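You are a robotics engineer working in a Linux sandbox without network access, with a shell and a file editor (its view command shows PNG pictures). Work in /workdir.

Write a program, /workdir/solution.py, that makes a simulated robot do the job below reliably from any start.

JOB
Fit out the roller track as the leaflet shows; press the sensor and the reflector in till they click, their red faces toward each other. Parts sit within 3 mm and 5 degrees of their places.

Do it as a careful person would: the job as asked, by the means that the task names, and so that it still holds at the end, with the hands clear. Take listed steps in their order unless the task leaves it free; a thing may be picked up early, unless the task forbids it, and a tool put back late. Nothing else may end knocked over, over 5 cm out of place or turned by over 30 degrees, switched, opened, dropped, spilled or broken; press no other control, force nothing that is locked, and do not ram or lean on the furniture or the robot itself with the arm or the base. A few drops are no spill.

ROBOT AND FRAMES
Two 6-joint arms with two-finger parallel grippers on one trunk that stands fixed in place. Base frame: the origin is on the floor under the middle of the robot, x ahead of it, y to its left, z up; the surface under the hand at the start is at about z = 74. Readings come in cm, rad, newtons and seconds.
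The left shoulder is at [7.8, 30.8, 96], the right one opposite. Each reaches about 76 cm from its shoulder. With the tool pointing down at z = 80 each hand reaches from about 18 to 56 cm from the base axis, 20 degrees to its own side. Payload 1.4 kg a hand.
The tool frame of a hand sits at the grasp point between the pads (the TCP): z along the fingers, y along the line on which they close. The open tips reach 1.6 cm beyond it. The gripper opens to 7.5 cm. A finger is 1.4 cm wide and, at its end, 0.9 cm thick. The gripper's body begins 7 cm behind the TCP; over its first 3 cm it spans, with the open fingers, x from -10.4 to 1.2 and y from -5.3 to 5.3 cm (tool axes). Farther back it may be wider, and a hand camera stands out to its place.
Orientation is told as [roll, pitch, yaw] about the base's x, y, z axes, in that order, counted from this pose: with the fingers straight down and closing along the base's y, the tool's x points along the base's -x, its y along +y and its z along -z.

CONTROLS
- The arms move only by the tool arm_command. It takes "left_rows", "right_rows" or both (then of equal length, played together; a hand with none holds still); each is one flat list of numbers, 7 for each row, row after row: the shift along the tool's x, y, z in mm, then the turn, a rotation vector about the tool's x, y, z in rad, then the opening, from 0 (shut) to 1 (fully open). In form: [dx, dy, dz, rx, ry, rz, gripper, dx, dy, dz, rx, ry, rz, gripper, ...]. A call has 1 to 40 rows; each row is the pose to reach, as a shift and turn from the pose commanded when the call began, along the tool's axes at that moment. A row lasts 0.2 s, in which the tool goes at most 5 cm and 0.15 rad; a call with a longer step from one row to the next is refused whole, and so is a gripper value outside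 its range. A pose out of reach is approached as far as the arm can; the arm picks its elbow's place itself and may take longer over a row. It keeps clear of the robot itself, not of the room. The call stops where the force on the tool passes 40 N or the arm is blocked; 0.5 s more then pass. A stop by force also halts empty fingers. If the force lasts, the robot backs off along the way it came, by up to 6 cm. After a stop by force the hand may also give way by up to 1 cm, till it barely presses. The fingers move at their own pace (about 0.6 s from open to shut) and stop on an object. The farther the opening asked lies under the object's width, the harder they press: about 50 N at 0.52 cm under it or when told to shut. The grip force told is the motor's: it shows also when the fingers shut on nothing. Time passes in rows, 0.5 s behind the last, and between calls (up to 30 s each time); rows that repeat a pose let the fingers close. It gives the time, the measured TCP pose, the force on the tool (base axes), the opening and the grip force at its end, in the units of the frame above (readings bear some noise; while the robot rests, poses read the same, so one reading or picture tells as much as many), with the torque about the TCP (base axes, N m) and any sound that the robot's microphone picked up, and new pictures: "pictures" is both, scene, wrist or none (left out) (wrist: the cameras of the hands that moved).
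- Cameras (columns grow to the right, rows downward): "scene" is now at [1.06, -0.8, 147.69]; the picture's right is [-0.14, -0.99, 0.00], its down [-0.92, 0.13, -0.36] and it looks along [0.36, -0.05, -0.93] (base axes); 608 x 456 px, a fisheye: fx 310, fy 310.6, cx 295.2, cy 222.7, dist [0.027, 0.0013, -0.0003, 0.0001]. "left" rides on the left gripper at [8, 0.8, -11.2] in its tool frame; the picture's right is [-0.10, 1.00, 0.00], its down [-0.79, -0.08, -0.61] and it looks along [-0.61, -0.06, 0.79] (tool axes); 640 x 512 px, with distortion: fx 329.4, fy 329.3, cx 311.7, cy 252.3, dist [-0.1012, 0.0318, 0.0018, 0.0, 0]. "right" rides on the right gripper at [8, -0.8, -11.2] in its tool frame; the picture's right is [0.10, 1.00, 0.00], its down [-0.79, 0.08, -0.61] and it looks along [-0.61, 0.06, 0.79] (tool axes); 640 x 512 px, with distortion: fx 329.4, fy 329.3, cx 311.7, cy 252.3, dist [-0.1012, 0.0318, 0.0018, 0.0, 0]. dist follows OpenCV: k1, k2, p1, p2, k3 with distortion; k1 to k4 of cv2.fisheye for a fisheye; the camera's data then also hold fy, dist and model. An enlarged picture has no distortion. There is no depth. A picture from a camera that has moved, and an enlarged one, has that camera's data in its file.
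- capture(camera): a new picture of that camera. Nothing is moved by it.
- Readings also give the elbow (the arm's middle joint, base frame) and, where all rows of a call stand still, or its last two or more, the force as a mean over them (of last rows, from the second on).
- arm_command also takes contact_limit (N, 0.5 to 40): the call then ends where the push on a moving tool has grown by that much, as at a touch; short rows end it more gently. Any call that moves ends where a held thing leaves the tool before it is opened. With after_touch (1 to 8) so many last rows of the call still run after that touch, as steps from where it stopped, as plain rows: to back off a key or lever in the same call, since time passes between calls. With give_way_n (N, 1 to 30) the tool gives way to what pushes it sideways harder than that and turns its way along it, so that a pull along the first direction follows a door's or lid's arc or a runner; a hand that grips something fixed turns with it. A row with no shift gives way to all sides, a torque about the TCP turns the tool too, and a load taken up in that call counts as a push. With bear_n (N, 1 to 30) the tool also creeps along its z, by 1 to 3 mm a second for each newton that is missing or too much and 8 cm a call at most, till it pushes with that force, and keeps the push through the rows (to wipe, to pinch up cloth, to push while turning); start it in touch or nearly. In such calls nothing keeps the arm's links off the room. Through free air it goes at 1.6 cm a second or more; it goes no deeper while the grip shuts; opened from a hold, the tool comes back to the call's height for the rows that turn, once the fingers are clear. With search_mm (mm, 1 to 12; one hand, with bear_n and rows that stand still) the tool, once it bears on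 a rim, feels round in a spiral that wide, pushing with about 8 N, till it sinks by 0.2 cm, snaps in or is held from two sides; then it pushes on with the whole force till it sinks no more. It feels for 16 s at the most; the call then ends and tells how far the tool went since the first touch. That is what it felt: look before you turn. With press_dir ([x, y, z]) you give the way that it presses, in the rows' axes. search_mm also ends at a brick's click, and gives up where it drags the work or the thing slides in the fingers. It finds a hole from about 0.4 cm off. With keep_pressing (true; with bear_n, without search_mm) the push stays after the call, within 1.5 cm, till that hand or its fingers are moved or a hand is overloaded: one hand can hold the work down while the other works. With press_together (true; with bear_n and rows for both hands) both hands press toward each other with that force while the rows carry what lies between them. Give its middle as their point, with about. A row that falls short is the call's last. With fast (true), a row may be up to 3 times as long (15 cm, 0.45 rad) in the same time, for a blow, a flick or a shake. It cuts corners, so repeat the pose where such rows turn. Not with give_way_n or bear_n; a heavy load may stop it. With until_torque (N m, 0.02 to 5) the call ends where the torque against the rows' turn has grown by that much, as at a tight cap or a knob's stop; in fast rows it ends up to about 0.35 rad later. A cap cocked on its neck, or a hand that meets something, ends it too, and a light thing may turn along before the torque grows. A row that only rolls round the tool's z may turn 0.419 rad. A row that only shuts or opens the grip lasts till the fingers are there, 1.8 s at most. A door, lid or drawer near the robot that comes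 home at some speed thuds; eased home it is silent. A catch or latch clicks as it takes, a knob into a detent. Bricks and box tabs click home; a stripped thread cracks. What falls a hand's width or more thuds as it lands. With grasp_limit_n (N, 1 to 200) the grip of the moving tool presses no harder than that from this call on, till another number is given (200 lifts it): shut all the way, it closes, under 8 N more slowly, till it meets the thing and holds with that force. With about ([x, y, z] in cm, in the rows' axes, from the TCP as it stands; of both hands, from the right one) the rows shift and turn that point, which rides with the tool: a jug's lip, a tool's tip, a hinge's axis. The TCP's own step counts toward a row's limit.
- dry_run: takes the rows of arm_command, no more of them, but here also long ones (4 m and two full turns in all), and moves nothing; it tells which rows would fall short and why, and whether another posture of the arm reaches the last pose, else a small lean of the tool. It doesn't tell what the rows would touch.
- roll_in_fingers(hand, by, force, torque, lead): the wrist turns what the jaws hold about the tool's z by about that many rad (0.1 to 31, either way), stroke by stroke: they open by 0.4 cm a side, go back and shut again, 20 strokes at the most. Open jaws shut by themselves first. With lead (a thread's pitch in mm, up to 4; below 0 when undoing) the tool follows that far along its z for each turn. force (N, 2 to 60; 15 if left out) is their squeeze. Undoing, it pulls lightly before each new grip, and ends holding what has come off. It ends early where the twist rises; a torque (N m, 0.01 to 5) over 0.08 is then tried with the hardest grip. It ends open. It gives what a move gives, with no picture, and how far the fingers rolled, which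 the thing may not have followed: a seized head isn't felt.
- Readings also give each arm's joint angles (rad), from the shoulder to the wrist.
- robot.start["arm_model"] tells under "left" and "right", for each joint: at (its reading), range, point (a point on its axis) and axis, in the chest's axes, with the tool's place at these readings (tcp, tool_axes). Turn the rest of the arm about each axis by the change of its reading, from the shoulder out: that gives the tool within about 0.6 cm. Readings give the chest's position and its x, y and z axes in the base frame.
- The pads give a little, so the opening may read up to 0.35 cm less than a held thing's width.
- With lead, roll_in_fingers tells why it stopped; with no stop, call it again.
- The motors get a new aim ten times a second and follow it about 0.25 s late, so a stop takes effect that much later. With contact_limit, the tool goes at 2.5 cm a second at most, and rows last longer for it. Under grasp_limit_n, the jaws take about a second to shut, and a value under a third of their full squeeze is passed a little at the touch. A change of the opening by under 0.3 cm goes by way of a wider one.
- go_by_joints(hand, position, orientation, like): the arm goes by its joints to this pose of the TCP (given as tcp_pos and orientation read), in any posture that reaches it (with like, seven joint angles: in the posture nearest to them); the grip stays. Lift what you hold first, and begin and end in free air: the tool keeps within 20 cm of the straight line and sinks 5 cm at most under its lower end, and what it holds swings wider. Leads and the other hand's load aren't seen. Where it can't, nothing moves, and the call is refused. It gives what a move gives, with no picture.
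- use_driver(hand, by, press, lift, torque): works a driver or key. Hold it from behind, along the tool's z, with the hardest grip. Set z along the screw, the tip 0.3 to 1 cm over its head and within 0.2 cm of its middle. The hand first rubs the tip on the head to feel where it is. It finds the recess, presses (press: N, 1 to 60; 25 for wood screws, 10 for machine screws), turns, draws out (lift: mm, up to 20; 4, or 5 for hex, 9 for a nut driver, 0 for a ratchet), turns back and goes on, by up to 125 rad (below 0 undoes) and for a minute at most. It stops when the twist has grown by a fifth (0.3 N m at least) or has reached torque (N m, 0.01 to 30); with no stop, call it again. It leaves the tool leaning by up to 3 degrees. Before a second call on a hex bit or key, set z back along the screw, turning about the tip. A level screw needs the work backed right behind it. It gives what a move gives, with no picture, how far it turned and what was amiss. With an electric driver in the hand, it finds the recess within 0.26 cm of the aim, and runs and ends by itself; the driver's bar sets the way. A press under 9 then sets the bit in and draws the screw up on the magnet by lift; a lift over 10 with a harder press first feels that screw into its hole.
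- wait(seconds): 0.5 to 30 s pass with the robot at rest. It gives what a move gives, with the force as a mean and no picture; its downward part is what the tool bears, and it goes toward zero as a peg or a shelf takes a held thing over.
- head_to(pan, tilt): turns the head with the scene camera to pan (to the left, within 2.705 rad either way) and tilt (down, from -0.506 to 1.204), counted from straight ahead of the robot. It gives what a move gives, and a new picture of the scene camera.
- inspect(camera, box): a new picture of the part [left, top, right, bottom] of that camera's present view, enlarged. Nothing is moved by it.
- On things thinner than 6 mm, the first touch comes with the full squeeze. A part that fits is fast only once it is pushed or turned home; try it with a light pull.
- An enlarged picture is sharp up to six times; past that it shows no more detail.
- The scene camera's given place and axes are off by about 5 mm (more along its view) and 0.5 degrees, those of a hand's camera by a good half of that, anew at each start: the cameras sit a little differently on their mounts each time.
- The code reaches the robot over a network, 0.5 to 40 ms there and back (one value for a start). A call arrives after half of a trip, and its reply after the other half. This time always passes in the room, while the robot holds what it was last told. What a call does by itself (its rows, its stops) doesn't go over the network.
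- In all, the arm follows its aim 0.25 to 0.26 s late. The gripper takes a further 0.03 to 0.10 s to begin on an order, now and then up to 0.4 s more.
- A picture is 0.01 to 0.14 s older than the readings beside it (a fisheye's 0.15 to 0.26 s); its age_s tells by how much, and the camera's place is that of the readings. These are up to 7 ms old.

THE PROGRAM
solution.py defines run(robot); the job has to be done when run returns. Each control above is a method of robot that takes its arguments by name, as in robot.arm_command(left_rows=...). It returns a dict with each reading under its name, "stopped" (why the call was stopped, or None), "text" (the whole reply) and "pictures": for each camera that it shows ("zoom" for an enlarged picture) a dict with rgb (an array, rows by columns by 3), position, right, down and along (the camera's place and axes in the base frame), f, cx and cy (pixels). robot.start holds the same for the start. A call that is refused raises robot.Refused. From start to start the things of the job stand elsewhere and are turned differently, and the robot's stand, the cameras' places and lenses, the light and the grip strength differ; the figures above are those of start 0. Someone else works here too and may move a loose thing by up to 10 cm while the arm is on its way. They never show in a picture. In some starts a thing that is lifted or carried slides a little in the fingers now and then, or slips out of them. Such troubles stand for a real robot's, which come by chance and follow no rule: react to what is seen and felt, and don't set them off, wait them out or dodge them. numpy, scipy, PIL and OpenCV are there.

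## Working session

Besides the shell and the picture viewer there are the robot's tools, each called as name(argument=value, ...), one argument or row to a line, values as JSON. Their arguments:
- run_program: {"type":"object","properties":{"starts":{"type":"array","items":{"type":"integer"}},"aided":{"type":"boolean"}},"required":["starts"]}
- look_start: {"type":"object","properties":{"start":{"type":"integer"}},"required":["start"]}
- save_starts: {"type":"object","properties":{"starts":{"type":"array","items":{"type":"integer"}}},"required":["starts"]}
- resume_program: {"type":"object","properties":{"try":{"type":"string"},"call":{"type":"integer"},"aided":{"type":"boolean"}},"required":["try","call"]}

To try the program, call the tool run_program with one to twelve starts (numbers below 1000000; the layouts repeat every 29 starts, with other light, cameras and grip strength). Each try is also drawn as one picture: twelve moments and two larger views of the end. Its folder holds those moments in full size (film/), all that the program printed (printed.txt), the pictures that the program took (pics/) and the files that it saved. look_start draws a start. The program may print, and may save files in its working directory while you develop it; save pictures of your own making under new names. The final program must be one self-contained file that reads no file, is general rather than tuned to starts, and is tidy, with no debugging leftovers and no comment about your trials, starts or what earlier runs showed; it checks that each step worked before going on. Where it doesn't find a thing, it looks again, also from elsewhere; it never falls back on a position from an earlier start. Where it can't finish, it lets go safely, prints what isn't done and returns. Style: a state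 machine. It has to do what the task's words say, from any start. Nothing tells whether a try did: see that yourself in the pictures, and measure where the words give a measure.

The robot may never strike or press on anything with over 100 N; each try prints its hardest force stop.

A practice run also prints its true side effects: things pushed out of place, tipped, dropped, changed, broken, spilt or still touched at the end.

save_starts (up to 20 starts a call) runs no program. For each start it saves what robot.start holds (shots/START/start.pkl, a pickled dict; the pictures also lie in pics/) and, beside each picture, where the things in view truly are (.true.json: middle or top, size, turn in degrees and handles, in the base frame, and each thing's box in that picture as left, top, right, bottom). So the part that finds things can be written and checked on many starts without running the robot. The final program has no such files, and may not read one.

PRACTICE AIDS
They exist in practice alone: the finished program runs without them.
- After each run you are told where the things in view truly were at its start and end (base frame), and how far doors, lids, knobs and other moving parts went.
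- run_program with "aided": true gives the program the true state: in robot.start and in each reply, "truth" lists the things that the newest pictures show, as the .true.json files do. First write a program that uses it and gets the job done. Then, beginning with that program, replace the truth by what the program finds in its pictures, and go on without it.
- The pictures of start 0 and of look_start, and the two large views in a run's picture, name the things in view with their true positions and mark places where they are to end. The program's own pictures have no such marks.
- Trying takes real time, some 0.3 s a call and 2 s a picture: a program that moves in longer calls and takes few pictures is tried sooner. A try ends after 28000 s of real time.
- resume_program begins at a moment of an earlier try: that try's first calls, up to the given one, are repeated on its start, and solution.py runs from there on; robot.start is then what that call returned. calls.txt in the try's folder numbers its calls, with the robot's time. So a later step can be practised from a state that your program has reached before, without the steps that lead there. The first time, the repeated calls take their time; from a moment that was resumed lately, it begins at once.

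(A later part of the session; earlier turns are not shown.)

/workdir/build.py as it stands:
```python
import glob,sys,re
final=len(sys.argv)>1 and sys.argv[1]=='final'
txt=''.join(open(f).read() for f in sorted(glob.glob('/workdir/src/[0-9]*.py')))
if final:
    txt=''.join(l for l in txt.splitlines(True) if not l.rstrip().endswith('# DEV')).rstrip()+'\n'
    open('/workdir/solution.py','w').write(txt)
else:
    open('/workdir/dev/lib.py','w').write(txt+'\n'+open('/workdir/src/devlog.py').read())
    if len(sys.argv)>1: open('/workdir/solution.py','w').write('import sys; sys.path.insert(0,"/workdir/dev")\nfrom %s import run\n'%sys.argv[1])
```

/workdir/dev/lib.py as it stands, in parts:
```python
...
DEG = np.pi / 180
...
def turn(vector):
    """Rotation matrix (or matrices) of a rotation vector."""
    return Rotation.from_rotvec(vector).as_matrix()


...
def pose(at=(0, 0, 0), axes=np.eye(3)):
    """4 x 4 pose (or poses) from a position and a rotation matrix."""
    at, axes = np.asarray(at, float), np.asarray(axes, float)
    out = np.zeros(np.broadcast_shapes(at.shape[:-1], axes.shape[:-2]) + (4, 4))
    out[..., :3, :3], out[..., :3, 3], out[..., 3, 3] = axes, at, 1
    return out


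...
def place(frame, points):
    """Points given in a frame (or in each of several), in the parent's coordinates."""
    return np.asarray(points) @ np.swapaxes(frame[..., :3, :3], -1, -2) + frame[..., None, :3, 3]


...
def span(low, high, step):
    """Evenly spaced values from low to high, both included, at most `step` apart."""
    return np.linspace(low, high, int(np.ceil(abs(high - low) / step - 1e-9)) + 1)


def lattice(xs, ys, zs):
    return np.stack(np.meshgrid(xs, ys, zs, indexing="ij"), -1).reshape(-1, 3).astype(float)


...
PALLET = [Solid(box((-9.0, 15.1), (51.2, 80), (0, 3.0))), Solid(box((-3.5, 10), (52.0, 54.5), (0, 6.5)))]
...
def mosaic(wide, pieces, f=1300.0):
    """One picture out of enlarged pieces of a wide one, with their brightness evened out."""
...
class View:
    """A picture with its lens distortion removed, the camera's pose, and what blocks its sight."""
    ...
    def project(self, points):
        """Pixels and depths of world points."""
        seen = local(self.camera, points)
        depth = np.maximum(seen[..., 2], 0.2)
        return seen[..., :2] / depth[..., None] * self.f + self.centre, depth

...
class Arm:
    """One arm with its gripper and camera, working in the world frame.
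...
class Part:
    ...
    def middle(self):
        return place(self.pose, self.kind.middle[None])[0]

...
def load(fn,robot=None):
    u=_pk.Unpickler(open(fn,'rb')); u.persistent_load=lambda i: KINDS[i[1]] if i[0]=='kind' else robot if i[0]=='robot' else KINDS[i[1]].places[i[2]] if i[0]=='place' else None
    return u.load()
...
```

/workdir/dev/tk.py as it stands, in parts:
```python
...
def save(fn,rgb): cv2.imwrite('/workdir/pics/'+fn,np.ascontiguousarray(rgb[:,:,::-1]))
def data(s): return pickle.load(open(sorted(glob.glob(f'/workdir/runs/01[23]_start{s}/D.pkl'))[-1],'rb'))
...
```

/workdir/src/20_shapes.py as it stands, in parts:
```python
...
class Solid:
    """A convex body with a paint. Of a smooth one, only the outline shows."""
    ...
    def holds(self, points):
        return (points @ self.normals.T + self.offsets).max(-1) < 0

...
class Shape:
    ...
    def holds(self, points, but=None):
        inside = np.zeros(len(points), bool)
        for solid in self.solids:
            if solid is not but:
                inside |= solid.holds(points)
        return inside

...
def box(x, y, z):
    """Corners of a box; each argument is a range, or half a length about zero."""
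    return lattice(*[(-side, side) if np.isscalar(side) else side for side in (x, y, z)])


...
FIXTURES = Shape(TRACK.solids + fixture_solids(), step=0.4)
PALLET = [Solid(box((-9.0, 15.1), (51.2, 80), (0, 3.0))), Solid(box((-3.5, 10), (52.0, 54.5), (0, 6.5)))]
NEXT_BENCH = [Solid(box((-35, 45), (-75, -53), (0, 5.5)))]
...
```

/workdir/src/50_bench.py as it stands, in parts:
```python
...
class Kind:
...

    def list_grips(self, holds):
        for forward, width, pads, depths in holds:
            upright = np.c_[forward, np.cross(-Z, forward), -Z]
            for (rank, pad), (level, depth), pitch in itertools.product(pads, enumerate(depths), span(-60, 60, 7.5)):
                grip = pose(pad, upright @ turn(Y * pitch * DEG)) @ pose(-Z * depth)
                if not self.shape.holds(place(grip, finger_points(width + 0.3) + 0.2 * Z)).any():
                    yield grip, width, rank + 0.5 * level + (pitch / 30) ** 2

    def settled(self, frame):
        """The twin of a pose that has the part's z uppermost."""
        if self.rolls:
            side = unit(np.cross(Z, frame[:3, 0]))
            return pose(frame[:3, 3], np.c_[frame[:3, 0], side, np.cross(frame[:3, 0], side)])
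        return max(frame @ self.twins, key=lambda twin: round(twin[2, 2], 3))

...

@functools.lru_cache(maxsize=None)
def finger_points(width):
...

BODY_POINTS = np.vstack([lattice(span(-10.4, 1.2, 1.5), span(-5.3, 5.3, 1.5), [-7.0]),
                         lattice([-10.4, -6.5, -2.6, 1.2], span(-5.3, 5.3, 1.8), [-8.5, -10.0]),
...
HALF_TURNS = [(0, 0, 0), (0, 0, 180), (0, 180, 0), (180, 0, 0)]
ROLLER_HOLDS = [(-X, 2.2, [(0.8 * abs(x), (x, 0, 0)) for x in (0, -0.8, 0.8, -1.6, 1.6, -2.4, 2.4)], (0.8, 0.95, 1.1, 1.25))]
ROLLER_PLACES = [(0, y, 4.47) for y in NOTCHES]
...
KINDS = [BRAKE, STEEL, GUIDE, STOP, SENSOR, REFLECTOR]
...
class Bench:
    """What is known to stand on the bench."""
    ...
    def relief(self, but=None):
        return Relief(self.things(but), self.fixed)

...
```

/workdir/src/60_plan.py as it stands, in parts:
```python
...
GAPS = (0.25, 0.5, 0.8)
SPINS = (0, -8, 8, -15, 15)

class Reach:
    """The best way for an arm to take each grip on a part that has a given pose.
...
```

```bash
cd /workdir && cat src/70_job.py src/devlog.py; ls dev
```

```text
# ----------------------------------------------------------------------------------- the job

HEAD_POSES = [(0.0, 1.0), (0.15, 0.9), (-0.15, 1.1)]
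SURE = 0.26


class GiveUp(Exception):
    pass


class Job:
    """The state machine. Every state is a method that returns the next state."""

    def __init__(self, robot):
        self.robot, self.head = robot, Head(robot)
        self.arms = [Arm(robot, side) for side in ("left", "right")]
        self.bench = self.move = self.held = None
        self.setbacks = collections.Counter()

    # ---- helpers

    def setback(self, what, most):
        """Count a thing that went wrong, and give up if it keeps happening."""
        self.setbacks[what] += 1
        print(f"Trying again: {what}.")
        if self.setbacks[what] > most:
            raise GiveUp(what)

    def route(self, arm, joints):
        """Move an arm through free air to a posture. Tells whether it got there."""
        carried = self.move.part if self.held is not None and arm is self.move.arm else None
        load = place(self.held, carried.kind.cloud[::3]) if carried else np.zeros((0, 3))
        legs = plan_route(arm, joints, self.bench.relief(but=carried), load)
        return legs is not None and all(arm.play(arm.path(leg, 0.7 if carried else 1.0)) for leg in legs)

    def park(self, arm):
        if np.abs(arm.joints - arm.PARKED).max() > 0.2 and not self.route(arm, arm.PARKED):
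            raise GiveUp(f"the {arm.side} arm cannot get out of the way")

    def travel(self, arm, tool):
        """Bring a hand to a pose, with the other arm out of the way. Tells whether it got there."""
        for other in self.arms:
            if other is not arm:
                self.park(other)
        arm.trim = np.eye(4)
        joints, room = arm.solve(tool)
        return room > 0 and self.route(arm, joints)

    def look(self, arm):
        """A view from the hand. The arm learns its place from the fixtures that show in it."""
        view, carried = arm.look(), self.move.part if self.held is not None else None
        if not arm.sightings:
            arm.find_mount(view)
        load = [(arm.tool @ self.held, carried.kind.shape.solids)] if carried else []
        view.block([arm.hand()] + load + self.bench.things(but=carried))
        doubt = levered(1.5 * arm.doubt(), -arm.tool[:3, 3])
        found = fit_widely(view, FIXTURES, np.eye(4), doubt, *((4000, 5) if len(arm.sightings) < 4 else (600, 2)))
        LOG.fit("locate", view, FIXTURES, found)  # DEV
        view.anchored = found.edges > 0.42
        if view.anchored:
            tool = inverse(found.pose) @ arm.tool
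            arm.learn(tool, levered(found.covariance, tool[:3, 3]))
            view.camera = arm.tool @ arm.mount
        return view

    def measure(self, arm, view, part, shift=0.4, degrees=4):
        """Fit a part where it is believed to lie."""
        view.block([arm.hand()] + self.bench.blockers(but=part))
        doubt = resting_spread(part.kind, part.pose, shift, degrees)
        if not view.anchored:
            doubt = doubt + levered(arm.doubt(), part.pose[:3, 3] - arm.tool[:3, 3])
        found = fit_widely(view, part.kind.shape, part.pose, doubt)
        LOG.fit("part " + part.kind.name, view, part.kind.shape, found)  # DEV
        return found

    def measure_held(self):
        """See how the part sits in the hand, and the hand over the track. Tells whether both showed."""
        arm, part = self.move.arm, self.move.part
        view = self.look(arm).block([arm.hand()])
        expected = arm.tool @ self.held
        doubt = spread([0.35, 0.06, 0.25], [1, 4, 1], arm.tool[:3, :3])
        found = fit_widely(view, part.kind.shape, expected, levered(doubt, expected[:3, 3] - arm.tool[:3, 3]))
        LOG.fit("held " + part.kind.name, view, part.kind.shape, found)  # DEV
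        if found.merit < SURE:
            return False
        self.held = inverse(arm.tool) @ found.pose
        return view.anchored or self.move.goal is None

    def tool_for(self, frame):
        """The tool's pose that brings the held part to a pose."""
        if self.move.part.kind.rolls:
            here = self.move.arm.tool @ self.held
            frame = pose(frame[:3, 3], Rotation.align_vectors([frame[:3, 0]], [here[:3, 0]])[0].as_matrix() @ here[:3, :3])
        return frame @ inverse(self.held)

    def holding(self):
        return abs(self.move.arm.reading("width") + 0.15 - self.move.width) < 0.45

    def open_places(self, kind):
        taken = [part.goal for part in self.bench.parts]
        return [goal for goal in kind.places if not any(goal is other for other in taken)]

    def loose(self, kind=None):
        return [part for part in self.bench.parts if part.goal is None and kind in (None, part.kind)]

    # ---- states

    def find_track(self):
        for arm in self.arms:
            arm.play(arm.path([arm.aim, arm.PARKED]))
        for pan, tilt in HEAD_POSES:
            self.head.base = np.eye(4)
            track = self.head.find_track(self.head.point(pan, tilt))
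            leaflet = None if track is None else self.head.find_leaflet()
            if leaflet is not None:
                self.bench = Bench(leaflet)
                for arm in self.arms:
                    arm.base = inverse(track)
                return self.survey
        raise GiveUp("the track and its leaflet were not found")

    def survey(self):
        for arm in self.arms:
            self.park(arm)
        self.head.point(*HEAD_POSES[0])
        self.bench.parts = [part for part in self.bench.parts if part.goal is not None]
        view = self.bench.explain(self.head.overview().block(self.bench.blockers()))
        found = distinct([part for kind in KINDS if self.open_places(kind) for part in self.bench.find(view, kind)], 0.15)
        for kind in KINDS:
            self.bench.parts += [part for part in found if part.kind is kind][:len(self.open_places(kind))]
        LOG.parts("survey", view, self.bench.parts)  # DEV
        return self.calibrate

    def calibrate(self):
        for arm in self.arms:
            toward = np.clip(arm.shoulder[1], -20, 20) / 20
            for x, y, z, yaw, pitch in ((-2, 12, 18, 0, 8), (-1, -6, 15, 45, 20), (0, 22, 15, -50, 0), (-3, 4, 14, -70, 12)):
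                if len(arm.sightings) < 4:
                    at = np.array([x, y * toward, z])
                    heading = np.arctan2(*(at - arm.shoulder)[1::-1])
                    axes = turn(Z * heading) @ turn(-Y * pitch * DEG) @ turn(Z * yaw * toward * DEG) @ TOOL_DOWN
                    if self.travel(arm, pose(at, axes)):
                        view = self.look(arm)
                        arm.tint = view.measure_tint(arm.tint) if view.anchored and not yaw else arm.tint
            if len(arm.sightings) < 2:
                raise GiveUp(f"the {arm.side} hand's camera does not find the track")
        return self.choose

    def choose(self):
        kind = next((kind for kind in KINDS if self.open_places(kind)), None)
        kind = next((kind for kind in KINDS if self.open_places(kind) and kind not in LOG.skip), None)  # DEV
        if kind is None:
            return self.finish
        goals, parts = self.open_places(kind), self.loose(kind)
        if not parts:
            self.setback(f"a {kind.name} is missing", 2)
            return self.survey
        inside = [part for part in self.loose() if abs(part.middle[0]) < 5 and abs(part.middle[1]) < 19]
        if inside and not (len(inside) == 1 and inside[0].kind is kind):
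            part = min(inside, key=lambda part: part.kind is kind)
            self.move = plan_aside(self.bench, self.arms, part, part.kind.places[0])
        else:
            self.move = plan_direct(self.bench, self.arms, inside or parts, goals) or plan_aside(self.bench, self.arms, (inside or parts)[0], goals[0])
        if self.move is None:
            raise GiveUp(f"no {kind.name} can be gripped")
        LOG.move(self.move)  # DEV
        return self.approach

    def approach(self):
        move, arm, part = self.move, self.move.arm, self.move.part
        arm.opening = FULL_OPENING
        if not any(self.travel(arm, raised(move.source @ move.grip, height)) for height in (7, 5, 3.5)):
            raise GiveUp(f"no way to the {part.kind.name}")
        for height in (None, 3.0):
            if height:
                arm.opening = move.width + 2 * move.gap
                arm.glide(raised(move.source @ move.grip, height), 0.8)
            found = self.measure(arm, self.look(arm), part)
            if found.merit < SURE:
                self.setback(f"the {part.kind.name} is not where it was seen", 6)
                return self.survey
            settled = part.kind.settled(found.pose)
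            move.source, part.pose = settled @ inverse(part.pose) @ move.source, settled
        return self.grasp

    def grasp(self):
        move, arm, part = self.move, self.move.arm, self.move.part
        tool = move.source @ move.grip
        arrived = arm.lower(raised(tool, 0.9), 0.7) and arm.lower(tool, 0.3)
        LOG.note("at grip", gap(tool, arm.tool))  # DEV
        if arrived or gap(tool, arm.tool)[2] > -0.3:
            arm.set_opening(0)
            if self.holding():
                self.held = inverse(arm.tool) @ move.source
                arm.glide(raised(arm.tool, 3.0), 0.4)
                return self.carry
            arm.set_opening(move.width + 2 * move.gap)
        arm.shift(np.r_[4.5 * Z, 0, 0, 0])
        self.setback(f"the grip on the {part.kind.name} missed", 6)
        return self.survey

    def carry(self):
        move, arm = self.move, self.move.arm
        entry = move.part.kind.entry if move.goal is not None else 0.5
        arrived = self.travel(arm, raised(move.target @ inverse(self.held), entry + 2.0))
        if not self.holding():
            return self.recover
        if not arrived:
            raise GiveUp(f"no way to carry the {move.part.kind.name}")
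        return self.align

    def align(self):
        move, arm = self.move, self.move.arm
        entry = move.part.kind.entry if move.goal is not None else 0.0
        for height, stride in ((0.9, 0.45), (0.1, 0.2)):
            if not self.measure_held() and not self.holding():
                return self.recover
            over = self.tool_for(raised(move.target, entry + height))
            LOG.note("align", gap(over, arm.tool))  # DEV
            arm.lower(over, stride)
        LOG.note("at entry", gap(over, arm.tool))  # DEV
        return self.insert

    def insert(self):
        move, arm, kind = self.move, self.move.arm, self.move.part.kind
        tool = self.tool_for(move.target)
        arm.lower(tool, 0.3)
        LOG.note("inserted", gap(tool, arm.tool))  # DEV
        if move.goal is not None:
            for radius in (0.15, 0.3):
                if gap(tool, arm.tool)[2] < -0.75 * kind.entry:
                    arm.wiggle(radius, 0.2)
                    LOG.note("wiggled", gap(tool, arm.tool))  # DEV
            self.measure_held()
            LOG.note("seen", gap(move.target, arm.tool @ self.held))  # DEV
            if kind in (SENSOR, REFLECTOR):
                for _ in range(5):
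                    arm.shift(np.r_[-0.8 * Z, 0, 0, 0], 0.2)
                    LOG.note("pressed", gap(tool, arm.tool))  # DEV
                    if "click" in arm.reply["text"]:
                        break
            else:
                arm.lower(raised(tool, -0.3), 0.3)
            self.measure_held()
            LOG.note("seated", gap(move.target, arm.tool @ self.held))  # DEV
        return self.release

    def release(self):
        move, arm, part = self.move, self.move.arm, self.move.part
        part.pose, self.held = part.kind.settled(move.target), None
        arm.shift(-0.8 * arm.lag(), 0.3)
        arm.set_opening(move.width + 2 * move.release_gap)
        arm.glide(raised(arm.tool, 3.0), 0.4)
        arm.opening = FULL_OPENING
        arm.glide(raised(arm.tool, 2.5), 0.8)
        return self.check

    def check(self):
        move, arm, part = self.move, self.move.arm, self.move.part
        found = self.measure(arm, self.look(arm), part)
        part.pose, part.goal = part.kind.settled(found.pose), move.goal
        LOG.note("placed", gap(part.kind.settled(move.target), part.pose))  # DEV
        return self.choose

    def recover(self):
        self.bench.parts.remove(self.move.part)
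        self.held = None
        self.setback(f"the {self.move.part.kind.name} slipped out", 4)
        return self.survey

    def finish(self):
        for arm in self.arms:
            self.park(arm)
        print("Done.")

    def work(self, state):
        try:
            while state:
                LOG.state(self, state)  # DEV
                state = state()
        except GiveUp as reason:
            print(f"Gave up: {reason}.")


def run(robot):
    job = Job(robot)
    job.work(job.find_track)
import pickle as _pk, time as _tm, os as _os, io as _io
class _Robot:
    def __init__(s,r): s._r=r; s.start=r.start; s.Refused=r.Refused
    def __getattr__(s,n):
        f=getattr(s._r,n)
        def g(**k):
            out=f(**k); LOG.calls+=1; LOG.t=out.get('t',LOG.t)
            if out.get('truth'): LOG.truth=out['truth']
            if n=='capture': LOG.pic=list(out['pictures'].values())[0]
            return out
        return g
def _pid(o):
    if isinstance(o,Kind): return ('kind',KINDS.index(o))
    if isinstance(o,_Robot): return ('robot',)
    if isinstance(o,Relief): return ('none',)
    if isinstance(o,np.ndarray):
        if o.shape==(4,4):
            for i,k in enumerate(KINDS):
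                for j,g in enumerate(k.places):
                    if g is o: return ('place',i,j)
        if o.size>100000 and o.dtype!=np.uint8: return ('none',)
def dump(obj,fn):
    p=_pk.Pickler(open(fn,'wb')); p.persistent_id=_pid; p.dump(obj)
def load(fn,robot=None):
    u=_pk.Unpickler(open(fn,'rb')); u.persistent_load=lambda i: KINDS[i[1]] if i[0]=='kind' else robot if i[0]=='robot' else KINDS[i[1]].places[i[2]] if i[0]=='place' else None
    return u.load()
def load_job(fn,robot=None):
    job,name=load(fn,robot)
    if job.bench: job.bench.fixed=Bench(job.bench.leaflet).fixed
    return job,name
def _f(v,n=2): return '['+' '.join('%.*f'%(n,x) for x in np.ravel(v))+']'
class _Log:
    skip=(); on=False; calls=0; t=0; truth=None; n=0; pic=None; job=None
    def begin(s,robot):
        s.on=True; s.f=open('log.txt','w'); s.t0=_tm.time(); _os.makedirs('dbg',exist_ok=True); s.calls=0; s.n=0; return _Robot(robot)
    def w(s,x):
        if s.on: s.f.write(x+'\n'); s.f.flush()
        elif getattr(s,'echo',0): print(x)
    def state(s,job,st):
        s.job=job; s.w('== %s call %d t %.0f real %.0f'%(st.__name__,s.calls,s.t,_tm.time()-s.t0))
        dump((job,st.__name__),'dbg/s%04d_%s.pkl'%(s.calls,st.__name__))
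    def call(s,arm,piece,o):
        r=arm.reply; x=[l for l in r['text'].split('\n') if not any(l.startswith(k) for k in('t:','left joints allow','right joints allow','left_','right_','chest','head ','truth','pictures'))]
        s.w('  c%d %s n%d %s at%s lag%s w%.2f F%s %s'%(s.calls,arm.side[0],len(piece),{k:v for k,v in o.items() if k!='press_dir'} or '',_f(arm.tool[:3,3]),_f(gap(arm.tool_at(piece[-1]),arm.tool)[:3]),arm.reading('width'),_f(arm.reading('contact_force'),0),' / '.join(x)[:300]))
        if s.on: _pk.dump((s.calls,arm.side,piece[-1],arm.joints,arm.reading('contact_force'),arm.reading('wrist_torque')),open('dbg/calls.pkl','ab'))
    def note(s,name,v):
        v=np.array(v,float)
        s.w('  # %s %s'%(name,_f(v[:3])+_f(v[3:]/DEG,1) if v.shape==(6,) else _f(v)))
    def text(s,*a): s.w('  # '+' '.join(map(str,a)))
    def move(s,m):
        t=m.source@m.grip; u=m.target@m.grip
        s.w('  MOVE %s %s from %s to %s%s cost %.1f tilt %d/%d gap %.2f'%(m.part.kind.name,m.arm.side,_f(m.part.middle,1),_f(m.target[:3,3],1),' ASIDE'*(m.goal is None),m.cost,np.arccos(min(1,-t[2,2]))/DEG,np.arccos(min(1,-u[2,2]))/DEG,m.gap))
    def fit(s,name,v,sh,f):
        s.n+=1; s.w('  f%03d %s e%.2f p%.2f s%.2f at%s%s sd%s'%(s.n,name,f.edges,f.paint,f.share,_f(f.pose[:3,3]),_f(turn_vector(f.pose[:3,:3])/DEG,1),_f(np.sqrt(np.diag(f.covariance))[:3],3)))
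        if s.on:
            i=sh.edges_seen(local(f.pose,v.eye)); P=place(f.pose,sh.points[i]); P=P[v.shows(P)]
            _pk.dump(dict(name=name,jpg=cv2.imencode('.png',v.rgb)[1] if v.rgb.shape[1]<800 else cv2.imencode('.jpg',v.rgb)[1],uv=v.project(P)[0],camera=v.camera,f=v.f,centre=v.centre,tint=v.tint,pose=f.pose,
                near=cv2.imencode('.png',np.clip(v.nearness*1000,0,65535).astype(np.uint16))[1],truth=s.truth),open('dbg/f%03d.pkl'%s.n,'wb'))
    def parts(s,name,v,parts):
        s.n+=1; s.w('  f%03d %s '%(s.n,name)+'; '.join('%s %s m%.2f'%(p.kind.name[:3],_f(p.middle,1),p.merit) for p in parts if p.goal is None))
        if s.on:
            uv=[np.zeros((0,2))]+[v.project(place(p.pose,p.kind.shape.points[p.kind.shape.edges_seen(local(p.pose,v.eye))]))[0] for p in parts]
            _pk.dump(dict(name=name,jpg=cv2.imencode('.jpg',v.rgb,[1,97])[1],uv=np.vstack(uv),camera=v.camera,f=v.f,centre=v.centre,tint=v.tint,pose=None,near=cv2.imencode('.png',np.clip(v.nearness*1000,0,65535).astype(np.uint16))[1],truth=s.truth),open('dbg/f%03d.pkl'%s.n,'wb'))
LOG=_Log()
__pycache__
a.txt
b.txt
ba.py
ba2.pkl
ba3.py
base.py
bench0.pkl
bench1.pkl
bench10.pkl
bench11.pkl
bench12.pkl
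bench13.pkl
bench14.pkl
bench2.pkl
bench3.pkl
bench4.pkl
bench5.pkl
bench6.pkl
bench7.pkl
bench8.pkl
bench9.pkl
cal3.pkl
cfg.json
collect.py
exp1.py
exp2.py
exp3.py
fit0.py
go.py
heads.pkl
lib.py
mkbench.py
plan_test.py
poses0.pkl
show.py
survey_test.py
t.py
t2.py
tk.py
util.py
```

View /workdir/pics/show.png

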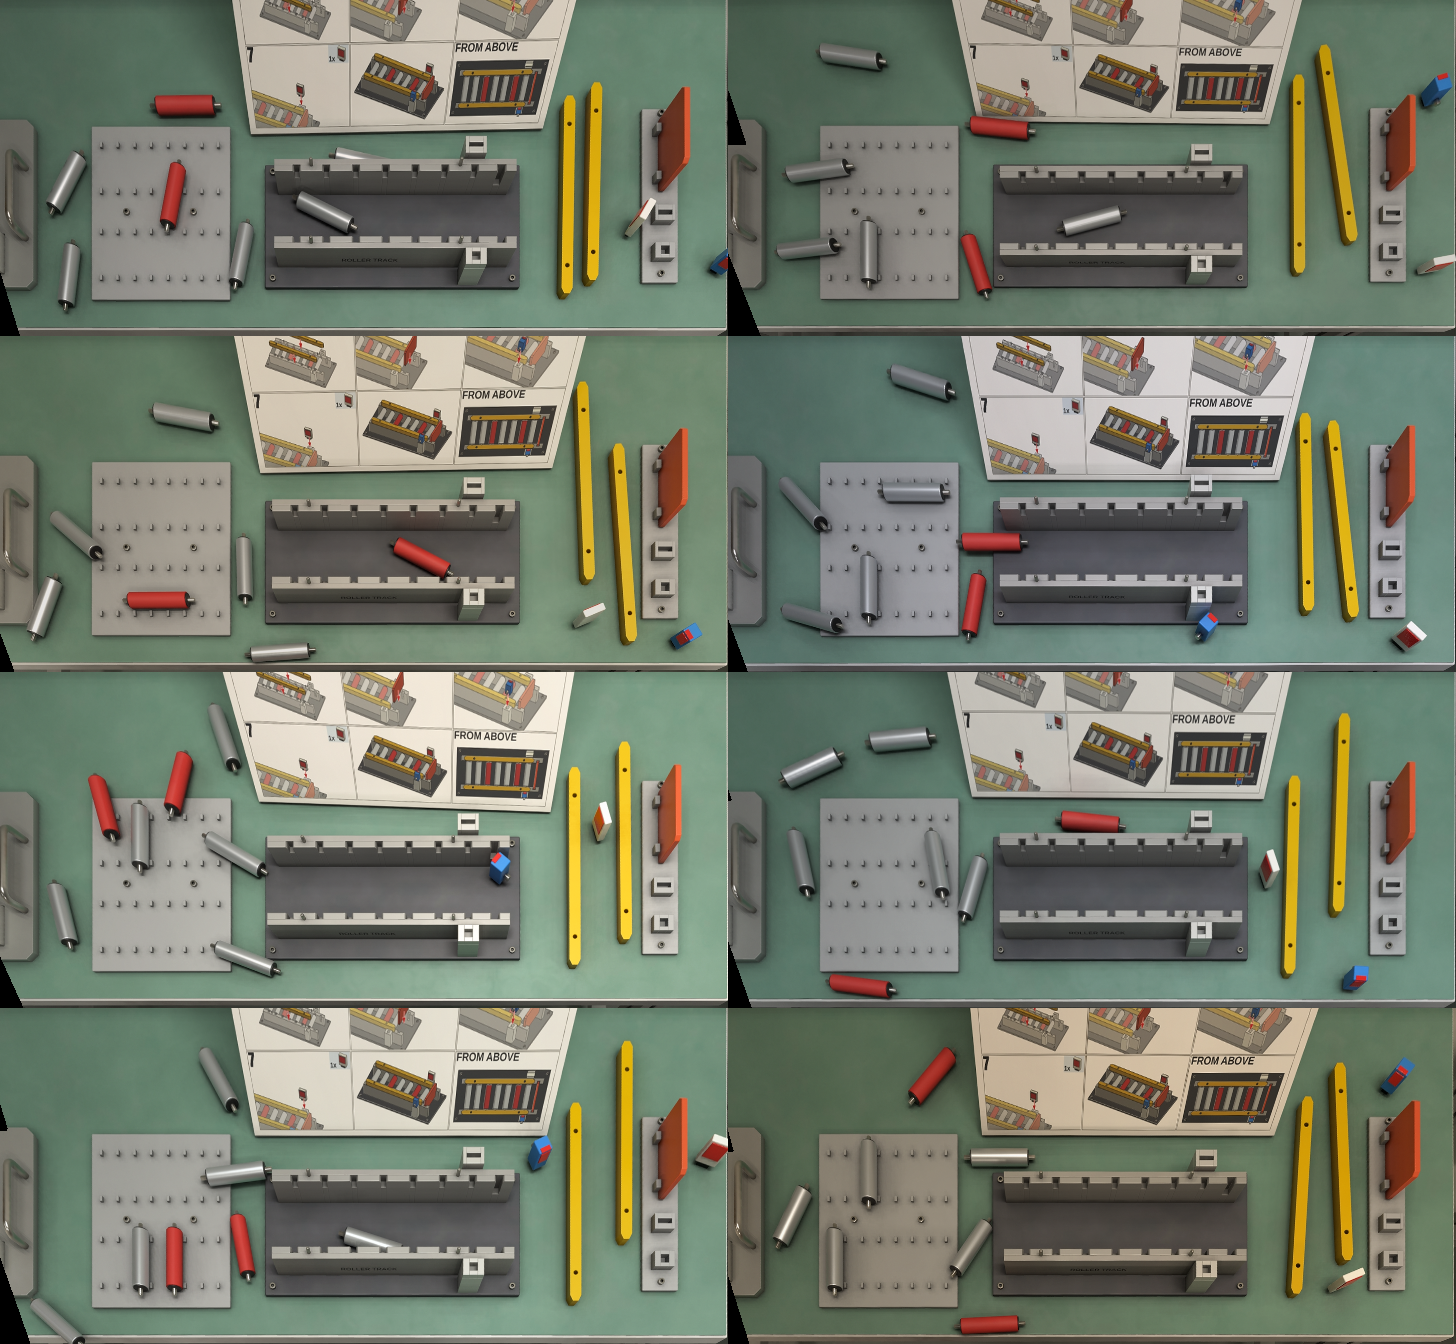

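```bash
cd /workdir && cat dev/plan_test.py dev/tk.py dev/mkbench.py; cat dev/show.py; python - <<'E'
import pickle,numpy as np
s=pickle.load(open('/workdir/shots/1/start.pkl','rb'))
np.set_printoptions(precision=3,suppress=True)
for side in ('left','right'):
    m=s['arm_model'][side]
    for k in m: print(side,k,np.array(m[k]).tolist())
E
```

```text
from tk import *
NAMES={'brake roller':BRAKE,'steel roller':STEEL,'side guide':GUIDE,'end stop':STOP,'light sensor':SENSOR,'reflector':REFLECTOR}
LX=[13.4,14.6,14.1,15.1,14.5,12.2,13.5,12.2,14.5,13.5,14.8,14.5,14.5,14.5,14.9]
class R: pass
def scene(s):
    D=data(s); r=R(); r.start=D['start']; arms=[Arm(r,h) for h in('left','right')]; c=D['track']-[.15,.1,0]
    for a in arms: a.base=pose(-c)
    B=Bench(pose([LX[s],-1,0]))
    for t in D['head']['truth']:
        if t['name'] in NAMES:
            k=NAMES[t['name']]; Rm=turn(Z*(t['yaw']+90)*DEG); p=np.array(t['centre'])-c
            if k is SENSOR: p=p-Rm@[-.39,0,1.08]
            if k is REFLECTOR: p=p-Z*1.4
            if k is GUIDE: p[2]=.9
            B.parts.append(Part(k,pose(p,Rm),1))
    return B,arms
def txt(m):
    t=m.source@m.grip; u=m.target@m.grip
    return '%s%s %.1f t%d/%d g%.1f'%(m.part.kind.name[:2],m.arm.side[0].upper(),m.cost,np.arccos(-t[2,2])/DEG,np.arccos(-u[2,2])/DEG,m.gap)
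if __name__=='__main__':
  for s in map(int,sys.argv[1:]):
    B,arms=scene(s); t0=time.time(); L=[]
    for k in KINDS:
        for g in k.places:
            for tries in range(6):
                loose=[p for p in B.parts if p.goal is None]; inside=[p for p in loose if abs(p.middle[0])<5 and abs(p.middle[1])<19]
                mine=[p for p in loose if p.kind is k]
                if not mine: L.append('none'); break
                if inside and not(len(inside)==1 and inside[0].kind is k): p=sorted(inside,key=lambda p:p.kind is k)[0]; m=plan_aside(B,arms,p,p.kind.places[0])
                else:
                    m=plan_direct(B,arms,inside or mine,[g])
                    if m is None: m=plan_aside(B,arms,mine[0],g)
                if m is None: L.append('FAIL %s %s'%(k.name,mine[0].middle)); B.parts.remove(mine[0]); break
                L.append(txt(m)+('' if m.goal is not None else ' ASIDE(%.0f,%.0f)'%tuple(m.target[:2,3]))); m.part.pose=m.part.kind.settled(m.target); m.part.goal=m.goal
                if m.goal is not None: break
    print(s,'%.0fs'%(time.time()-t0),' | '.join(l for l in L if 'ASIDE' in l or 'FAIL' in l or float(l.split()[1])>3))
import sys; sys.path.insert(0,'/workdir/dev')
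from lib import *
import pickle,glob,time
np.set_printoptions(precision=2,suppress=True,linewidth=170)
def save(fn,rgb): cv2.imwrite('/workdir/pics/'+fn,np.ascontiguousarray(rgb[:,:,::-1]))
def data(s): return pickle.load(open(sorted(glob.glob(f'/workdir/runs/01[23]_start{s}/D.pkl'))[-1],'rb'))
def tile(ims,cols):
    h=max(i.shape[0] for i in ims); w=max(i.shape[1] for i in ims)
    ims=[np.pad(i,((0,h-i.shape[0]),(0,w-i.shape[1]),(0,0))) for i in ims]; ims+=[ims[0]*0]*(-len(ims)%cols)
    return np.vstack([np.hstack(ims[k:k+cols]) for k in range(0,len(ims),cols)])
def ortho(views,z,x0,x1,y0,y1,s):
    P=lattice(np.arange(x1,x0,-1/s),np.arange(y1,y0,-1/s),[z]).reshape(len(np.arange(x1,x0,-1/s)),-1,3); out=np.zeros(P.shape,np.uint8)
    for v in views:
        uv=v.project(P)[0]; ok=sample(v.void,uv,cv2.INTER_NEAREST,9)==0; out[ok]=sample(v.rgb,uv)[ok]
    return out
def draw(im,v,sh,fr,col=(255,0,255),s=1):
    i=sh.edges_seen(local(fr,v.eye)); P=place(fr,sh.points[i]); P=P[v.shows(P)]
    for u,w in (v.project(P)[0]+.5)*s-.5: cv2.circle(im,(int(u*16),int(w*16)),10,col,-1,cv2.LINE_AA,4)
    return im
from tk import *
H=pickle.load(open('/workdir/dev/heads.pkl','rb'))
class R: pass
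def leaf(v):
    c=search(v,LEAFLET,lattice(span(9,20,.4),span(-8,8,.4),[0]),turn(np.outer(span(-8,8,1)*DEG,Z)),4,step=.8)
    return max((fit(v,LEAFLET,k,spread([1,1,.05],[.1,.1,2]),(12,8,5,3,2)) for k in c),key=lambda f:f.merit).pose
NAMES={'brake roller':BRAKE,'steel roller':STEEL,'side guide':GUIDE,'end stop':STOP,'light sensor':SENSOR,'reflector':REFLECTOR}
for s in map(int,sys.argv[1:]):
    D=data(s); B=Bench(leaf(View(D['leaflet'],H[s]).block([(np.eye(4),TRACK_BULK)]))); tint=View(D['zooms'][2],H[s]).measure_tint((1,1,1))
    tr=[(NAMES[t['name']],np.array(t['centre'])-D['track']+[.15,.1,0]) for t in D['head']['truth'] if t['name'] in NAMES]
    t0=time.time(); v=B.explain(View(mosaic(D['head']['pictures']['scene'],D['zooms']),H[s],tint).block(B.blockers()))
    acc=distinct([p for k in KINDS for p in B.find(v,k)],.1); L='%d %.0fs'%(s,time.time()-t0)
    for k in KINDS:
        o=[]
        for p in [p for p in acc if p.kind is k][:len(k.places)+1]:
            d=min([np.linalg.norm((p.middle-c)[:2]) for kk,c in tr if kk is k]+[99])
            o.append('%d%s'%(100*p.merit,'' if d<.5 else 'd%.1f'%d if d<1.2 else 'X(%.0f,%.0f)'%tuple(p.middle[:2])))
        L+=' |'+k.name[:2]+' '+' '.join(o); B.parts+=[p for p in acc if p.kind is k][:len(k.places)]
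    print(L,flush=True); dump((B.leaflet,B.parts,D['track']-[.15,.1,0]),f'/workdir/dev/bench{s}.pkl')
    cv2.imwrite(f'/workdir/pics/ortho{s}.png',ortho([v],1.1,-16,32,-48,56,7)[:,:,::-1])
# show.py RUN n n n ... [-c] crop to the fitted shape; [-r] raw without dots -> pics/show.png
from tk import *
def rec(run,n): return pickle.load(open(glob.glob(f'/workdir/runs/{run}*')[0]+'/dbg/f%03d.pkl'%int(n),'rb'))
def view(d):
    v=View(dict(rgb=cv2.imdecode(d['jpg'],1),f=d['f'],cx=d['centre'][0],cy=d['centre'][1]),d['camera'],d['tint']); v.nearness=cv2.imdecode(d['near'],-1).astype(np.float32)/1000; v.void=9.*(v.nearness>8).astype(np.float32); return v
if __name__=='__main__':
    a=[x for x in sys.argv[1:] if x[0]!='-']; ims=[]; S=next((int(x[2:]) for x in sys.argv if x.startswith('-s')),480)
    for n in a[1:]:
        run=a[0]
        if ':' in n: run,n=n.split(':')
        d=rec(run,n); im=cv2.imdecode(d['jpg'],1); uv=d['uv']; lo=np.zeros(2,int)
        if '-c' in sys.argv and len(uv):
            lo=np.maximum(uv.min(0)-35,0).astype(int); hi=(uv.max(0)+35).astype(int); im=im[lo[1]:hi[1],lo[0]:hi[0]]
        k=S/max(im.shape[:2]); im=cv2.resize(im,None,fx=k,fy=k,interpolation=cv2.INTER_AREA if k<1 else cv2.INTER_CUBIC)
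        if '-r' not in sys.argv:
            for u,w in (uv-lo+.5)*k-.5: cv2.circle(im,(int(u*16),int(w*16)),9,(255,0,255),-1,cv2.LINE_AA,4)
        cv2.putText(im,'%s %s'%(n,d['name']),(3,12),0,.45,(255,255,0)); ims.append(im)
    save('show.png',tile(ims,min(len(ims),max(1,1500//S))))
left at [-0.79849, 0.06004, 0.0, 1.75301, 1.31964, 1.57935, -0.79622]
left range [[-2.58309, 3.01942], [-1.53589, 2.05949], [0.0, 0.0], [0.03491, 3.05433], [-1.53589, 1.53589], [0.03491, 3.10669], [-2.05949, 2.05949]]
left point [[6.0, 30.0, -4.09], [7.4, 31.43, 0.0], [7.4, 31.43, 0.0], [8.5, 32.57, 26.35], [26.1, 50.63, 26.3], [28.9, 53.51, 18.94], [26.15, 50.73, 15.37]]
left axis [[0.0, 0.0, -1.0], [-0.7164, 0.6977, 0.0], [0.0, 0.0, 0.0], [-0.7164, 0.6977, 0.0], [-0.7164, 0.6977, 0.0], [0.6977, 0.7163, 0.009], [-0.0002, -0.0124, 0.9999]]
left slides [False, False, False, False, False, False, False]
left tcp [21.75, 50.88, 2.27]
left tool_axes [[-1.0, -0.0023, -0.0002], [-0.0023, 0.9999, 0.0124], [0.0002, 0.0124, -0.9999]]
right at [-0.36652, 0.10402, 0.0, 1.71077, 1.31912, 1.57952, -0.36338]
right range [[-2.58309, 3.01942], [-1.53589, 2.05949], [0.0, 0.0], [0.03491, 3.05433], [-1.53589, 1.53589], [0.03491, 3.10669], [-2.05949, 2.05949]]
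right point [[6.0, -30.0, -4.09], [7.87, -30.71, 0.0], [7.87, -30.71, 0.0], [10.43, -31.7, 26.26], [33.98, -40.73, 26.16], [37.72, -42.17, 18.79], [34.04, -40.8, 15.23]]
right axis [[0.0, 0.0, 1.0], [0.3583, 0.9336, 0.0], [0.0, 0.0, 0.0], [0.3583, 0.9336, 0.0], [0.3583, 0.9336, 0.0], [-0.9336, 0.3583, -0.0076], [0.004, -0.0109, -0.9999]]
right slides [False, False, False, False, False, False, False]
right tcp [29.69, -40.93, 2.11]
right tool_axes [[-1.0, 0.003, -0.004], [0.003, 0.9999, -0.0109], [0.004, -0.0109, -0.9999]]
```

```bash
cd /workdir && cat > dev/t.py <<'E'
from tk import *
for s in range(15):
    leaf,parts,c=load(f'/workdir/dev/bench{s}.pkl')
    sh=np.array([6,30,0])-c*[1,1,0]
    L='%d c%s leaf%s '%(s,c[:2],leaf[:2,3])
    for p in parts:
        if p.kind.rolls:
            d=(p.middle-sh)[:2]; r=np.linalg.norm(d); phi=np.degrees(np.arccos(abs(d@p.pose[:2,0])/r))
            if r>54 or r<27: L+=' (%.0f,%.0f r%.0f phi%.0f)'%(*p.middle[:2],r,phi)
    print(L)
H=pickle.load(open('/workdir/dev/heads.pkl','rb'))
D=data(6); print(len(D['zooms']),D.keys())
v=View(mosaic(D['head']['pictures']['scene'],D['zooms']),H[6]); 
uv=v.project(PALLET[0].corners)[0]; print(uv, v.rgb.shape)
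im=v.rgb.copy()
for z,col in ((0,(255,0,0)),(1,(0,255,0)),(2,(0,0,255))):
    for u,w in v.project(lattice(span(-9,15,1),[51.2],[z]))[0]: cv2.circle(im,(int(u),int(w)),1,col,-1)
save('show.png',cv2.resize(im[:,:600],None,fx=1.2,fy=1.2))
E
python dev/t.py
```

```text
0 c[ 39.75 -11.3 ] leaf[13.35 -0.35] 
1 c[44.75  8.7 ] leaf[14.63 -0.74]  (25,36 r66 phi19) (16,26 r55 phi26)
2 c[49.75 -6.3 ] leaf[14.06 -0.67]  (17,30 r61 phi83) (8,4 r61 phi71)
3 c[34.75 -1.3 ] leaf[15.14 -0.43]  (-6,21 r25 phi43) (-4,36 r25 phi10)
4 c[39.75 -1.3 ] leaf[14.46 -1.22]  (24,35 r57 phi68)
5 c[34.75 -1.3 ] leaf[12.23 -1.2 ]  (-4,36 r25 phi10) (-8,46 r25 phi38)
6 c[39.75 -1.3 ] leaf[13.49 -1.98]  (21,30 r54 phi80) (-13,16 r26 phi49)
7 c[44.75 -1.3 ] leaf[12.15 -1.88]  (25,28 r64 phi74)
8 c[44.75 -6.3 ] leaf[14.48 -1.23]  (19,28 r58 phi36)
9 c[39.75  8.7 ] leaf[13.47 -1.64]  (-9,21 r25 phi71) (23,24 r57 phi16)
10 c[44.75 -1.3 ] leaf[14.74  0.36]  (-13,37 r27 phi70) (11,4 r56 phi68) (19,44 r59 phi78) (23,31 r61 phi85)
11 c[44.75 -1.3 ] leaf[14.5  -1.21]  (22,25 r61 phi34)
12 c[ 39.75 -11.3 ] leaf[14.48 -1.22]  (22,27 r58 phi25)
13 c[44.75 -1.3 ] leaf[14.49 -1.21]  (17,42 r57 phi12) (-13,28 r26 phi88)
14 c[34.75  3.7 ] leaf[14.85  0.31]  (-11,44 r25 phi20)
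8 dict_keys(['start', 'head', 'zooms', 'track', 'leaflet'])
[[ 101.28  549.69]
 [  74.22  531.22]
 [-372.41  549.21]
 [-415.24  530.74]
 [ 214.29  223.87]
 [ 194.33  198.73]
 [-193.66  223.65]
 [-225.27  198.51]] (839, 1819, 3)
```

View /workdir/pics/show.png

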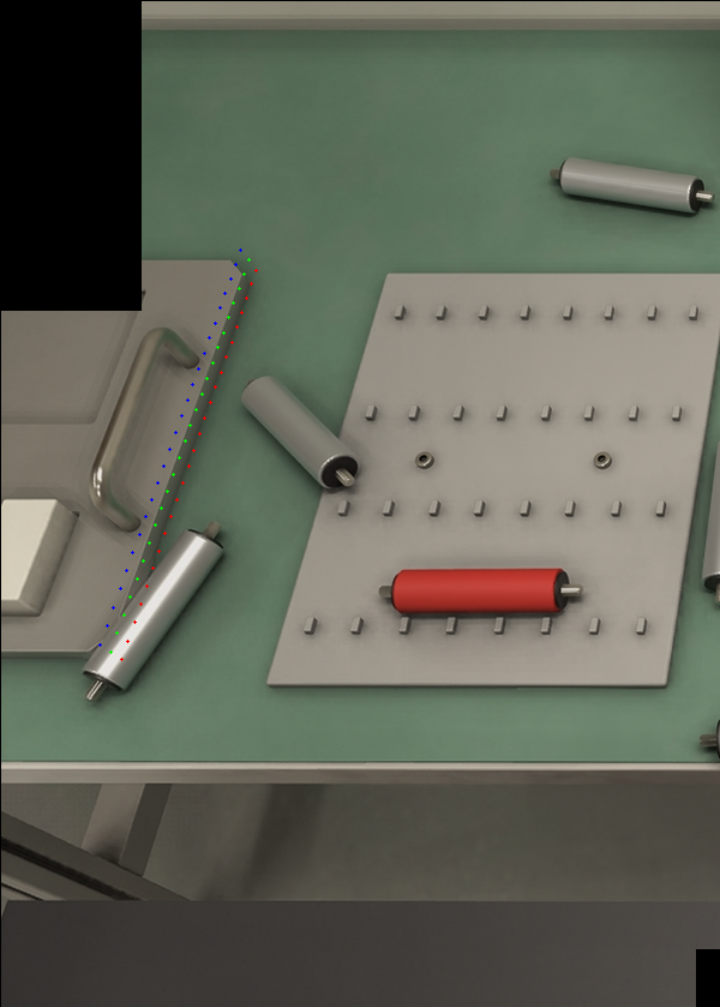

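```bash
cd /workdir && python - <<'E'
import json,glob
for s in (6,):
    for f in glob.glob(f'/workdir/shots/{s}/pics/*scene*.true.json')+glob.glob(f'/workdir/shots/{s}/pics/*left*.true.json'):
        for t in json.load(open(f)): 
            if 'roller' not in t['name'] or 'tray' in t['name']: print(t)
E
```

```text
Traceback (most recent call last):
  File "<stdin>", line 5, in <module>
TypeError: string indices must be integers, not 'str'
```

```bash
cd /workdir && python - <<'E'
import re
p='src/20_shapes.py'; s=open(p).read()
s=s.replace("""PALLET = [Solid(box((-9.0, 15.1), (51.2, 80), (0, 3.0))), Solid(box((-3.5, 10), (52.0, 54.5), (0, 6.5)))]""",
"""PALLET = [Solid(box((-9.1, 15.3), (51.4, 80), (0, 1.25))), Solid(box((-3.0, 10), (52.5, 54.5), (0, 5.5))), Solid(box((-8.5, 14.5), (54.5, 80), (0, 4.0)))]""")
open(p,'w').write(s)
p='src/50_bench.py'; s=open(p).read()
a=s.index('@functools.lru_cache'); b=s.index('BODY_POINTS =')
s=s[:a]+'''TIP = 1.65
FINGER_STEPS = [((0.55, TIP), (-0.65, 0.7), 0.88), ((-1.2, 0.55), (-3.15, 0.85), 1.0),
                ((-2.95, -1.2), (-5.05, 0.85), 1.8), ((-4.7, -2.95), (-7.87, 0.85), 2.2), ((-7.0, -4.7), (-10.4, 0.85), 2.2)]


@functools.lru_cache(maxsize=None)
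def finger_points(width):
    """Points on the edges of the space that the fingers take up, in the tool frame."""
    rows = []
    for (top, bottom), ends, thickness in FINGER_STEPS:
        sides, step = np.array([0, thickness]) + width / 2, 0.45 - 0.2 * min(bottom, 0)
        rows += [lattice(span(*ends, step), sides, [bottom]), lattice(ends, span(*sides, step), [bottom]),
                 lattice(ends, sides, span(top, bottom, step))]
    points = np.unique(np.vstack(rows).round(3), axis=0)
    return np.vstack([points, points * (1, -1, 1)])


'''+s[b:]
a=s.index('    def list_grips'); b=s.index('    def settled')
s=s[:a]+'''    def list_grips(self, holds):
        for forward, width, pads, depths in holds:
            upright = np.c_[forward, np.cross(-Z, forward), -Z]
            for (rank, pad), depth, pitch in itertools.product(pads, depths, span(-60, 60, 7.5) * DEG):
                grip = pose(pad, upright @ turn(Y * pitch)) @ pose(-Z * depth)
                bite = (TIP - depth) * np.cos(pitch) + 0.65 * abs(np.sin(pitch))
                if bite > 0.05 and not self.shape.holds(place(grip, finger_points(width + 0.3) + 0.2 * Z)).any():
                    yield grip, width, rank + 7 * max(0.85 - bite, 0) ** 2 + 0.8 * (depth - depths[0]) + (pitch / 0.52) ** 2

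'''+s[b:]
s=s.replace("""ROLLER_HOLDS = [(-X, 2.2, [(0.8 * abs(x), (x, 0, 0)) for x in (0, -0.8, 0.8, -1.6, 1.6, -2.4, 2.4)], (0.8, 0.95, 1.1, 1.25))]""",
"""ROLLER_HOLDS = [(-X, 2.2, [(0.8 * abs(x), (x, 0, 0)) for x in span(-3.3, 3.3, 0.83)], (0.8, 0.95, 1.1, 1.25, 1.4, 1.55, 1.75))]""")
open(p,'w').write(s)
p='src/60_plan.py'; s=open(p).read()
s=s.replace("SPINS = (0, -8, 8, -15, 15)","SPINS = (0, -7, 7, -14, 14, -20, 20, -26, 26, -32, 32)")
open(p,'w').write(s)
E
python build.py
cat > dev/t.py <<'E'
from tk import *
class R: pass
def scene(s):
    leaf,parts,c=load(f'/workdir/dev/bench{s}.pkl'); r=R(); r.start=data(s)['start']; arms=[Arm(r,h) for h in('left','right')]
    for a in arms: a.base=pose(-np.r_[c[:2],74])
    B=Bench(leaf); B.parts=[p for p in parts if p.merit>.29]
    return B,arms
if __name__=='__main__':
  print(len(finger_points(2.2)),[len(k.grips) for k in KINDS])
  for s in map(int,sys.argv[1:]):
    B,arms=scene(s); t0=time.time(); L=''
    for p in B.parts:
        rel=B.relief(but=p); best=None
        for a in arms:
            r=Reach(a,p.kind,p.pose,rel,True); c=r.costs+p.kind.grip_costs; i=c.argmin()
            if best is None or c[i]<best[0]: best=(c[i],a,r,i)
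        c,a,r,i=best
        if c>4:
            g=p.kind.grips[i]; pitch=np.degrees(np.arccos(-g[2,2]))
            L+='\n   %s %s %s c%.1f'%(p.kind.name[:3],p.middle,a.side[0],c)+(' pitch%.0f spin%.0f pad%.1f depth%.2f gap%.2f'%(pitch,np.degrees(np.arcsin(r.twins[i][2,1])),(g[:3,3]-g[:3,2]*g[2,3]/g[2,2])[0],-g[2,3]/g[2,2],r.gaps[i]) if np.isfinite(c) else '')
    print(s,'%.0fs'%(time.time()-t0),L,flush=True)
E
python dev/t.py 0 1 2 3 4 5 6 7 > dev/a.txt & python dev/t.py 8 9 10 11 12 13 14 > dev/b.txt; wait; cat dev/a.txt dev/b.txt
```

```text
312 [1044, 1044, 204, 102, 252, 204]
0 43s 
   ste [17.64 26.07  1.21] l c4.3 pitch23 spin-7 pad0.0 depth1.25 gap0.80
   ste [1.73 7.13 1.68] l c9.5 pitch0 spin7 pad2.5 depth1.25 gap0.25
1 34s 
   ste [25.03 36.37  1.06] l c5.4 pitch38 spin0 pad-3.3 depth1.10 gap0.80
   ste [ 0.63 -1.5   1.71] l c6.4 pitch23 spin7 pad0.8 depth1.55 gap0.80
2 36s 
   bra [17.08 29.55  1.02] l c18.3 pitch15 spin20 pad-0.8 depth1.75 gap0.25
   ste [1.2  9.59 1.89] r c5.5 pitch23 spin0 pad-2.5 depth1.40 gap0.80
   ste [8.2  4.08 1.91] l cinf
3 36s 
   bra [-5.75 20.57  1.11] l c4.5 pitch8 spin7 pad2.5 depth1.25 gap0.80
   bra [13.88 17.19  0.97] r c16.5 pitch23 spin-14 pad-3.3 depth1.75 gap0.25
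   ste [0.3  4.07 1.66] r c4.4 pitch8 spin0 pad0.0 depth1.25 gap0.50
4 43s 
   bra [23.53 34.62  0.89] l c5.1 pitch15 spin-7 pad0.0 depth1.55 gap0.80
   ste [-6.26 48.69  1.  ] l c4.2 pitch15 spin0 pad-2.5 depth0.95 gap0.50
   ste [-0.37 44.56  1.02] l c4.1 pitch8 spin-7 pad0.8 depth1.40 gap0.80
5 47s 
   ste [13.55 23.83  1.66] l c4.4 pitch8 spin-7 pad0.0 depth1.25 gap0.80
   ste [-1.07  6.19  1.9 ] l c6.5 pitch30 spin0 pad-0.8 depth1.40 gap0.50
6 31s 
   bra [-0.01 -4.13  1.77] r c5.3 pitch23 spin0 pad-0.0 depth1.10 gap0.25
   ste [-1.21 21.16  1.01] l c4.3 pitch0 spin7 pad0.0 depth1.25 gap0.50
   ste [20.54 29.79  1.02] l c4.5 pitch15 spin7 pad0.0 depth1.40 gap0.80
   ste [-6.64 49.77  1.02] l c7.4 pitch8 spin-0 pad3.3 depth0.95 gap0.25
7 31s 
   bra [-6.44 20.92  1.16] l c4.3 pitch15 spin-0 pad-2.5 depth1.40 gap0.80
   ste [25.43 28.41  1.11] l cinf
   sen [-10.2  -12.03   2.6 ] l cinf
312 [1044, 1044, 204, 102, 252, 204]
8 30s 
   bra [-1.55 -0.58  1.87] r c7.9 pitch8 spin7 pad2.5 depth1.10 gap0.25
   ste [ 2.62 20.49  1.05] l c4.7 pitch0 spin-7 pad-0.8 depth1.40 gap0.80
9 30s 
   ste [22.74 24.1   1.05] l c14.6 pitch23 spin-14 pad2.5 depth1.75 gap0.80
   sen [  2.67 -15.07   3.47] l cinf
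10 39s 
   bra [10.54  4.28  1.02] l cinf
   ste [ 1.21 21.12  1.09] l c5.2 pitch8 spin-0 pad-1.6 depth1.40 gap0.50
   ste [18.53 44.2   0.95] l c10.2 pitch0 spin-14 pad0.0 depth1.55 gap0.80
   ste [22.51 31.43  1.02] l c20.7 pitch15 spin20 pad0.8 depth1.75 gap0.25
11 40s 
   ste [21.68 24.79  1.2 ] l c17.0 pitch23 spin-20 pad0.0 depth1.75 gap0.50
   ste [-2.2   2.69  2.14] l c8.3 pitch23 spin-7 pad-3.3 depth1.25 gap0.50
12 55s 
   bra [22.37 26.92  1.  ] l c4.2 pitch38 spin-0 pad-1.6 depth1.25 gap0.80
13 48s 
   ste [ 0.05 11.92  1.95] l c5.8 pitch23 spin-0 pad0.0 depth1.25 gap0.25
14 32s 
```

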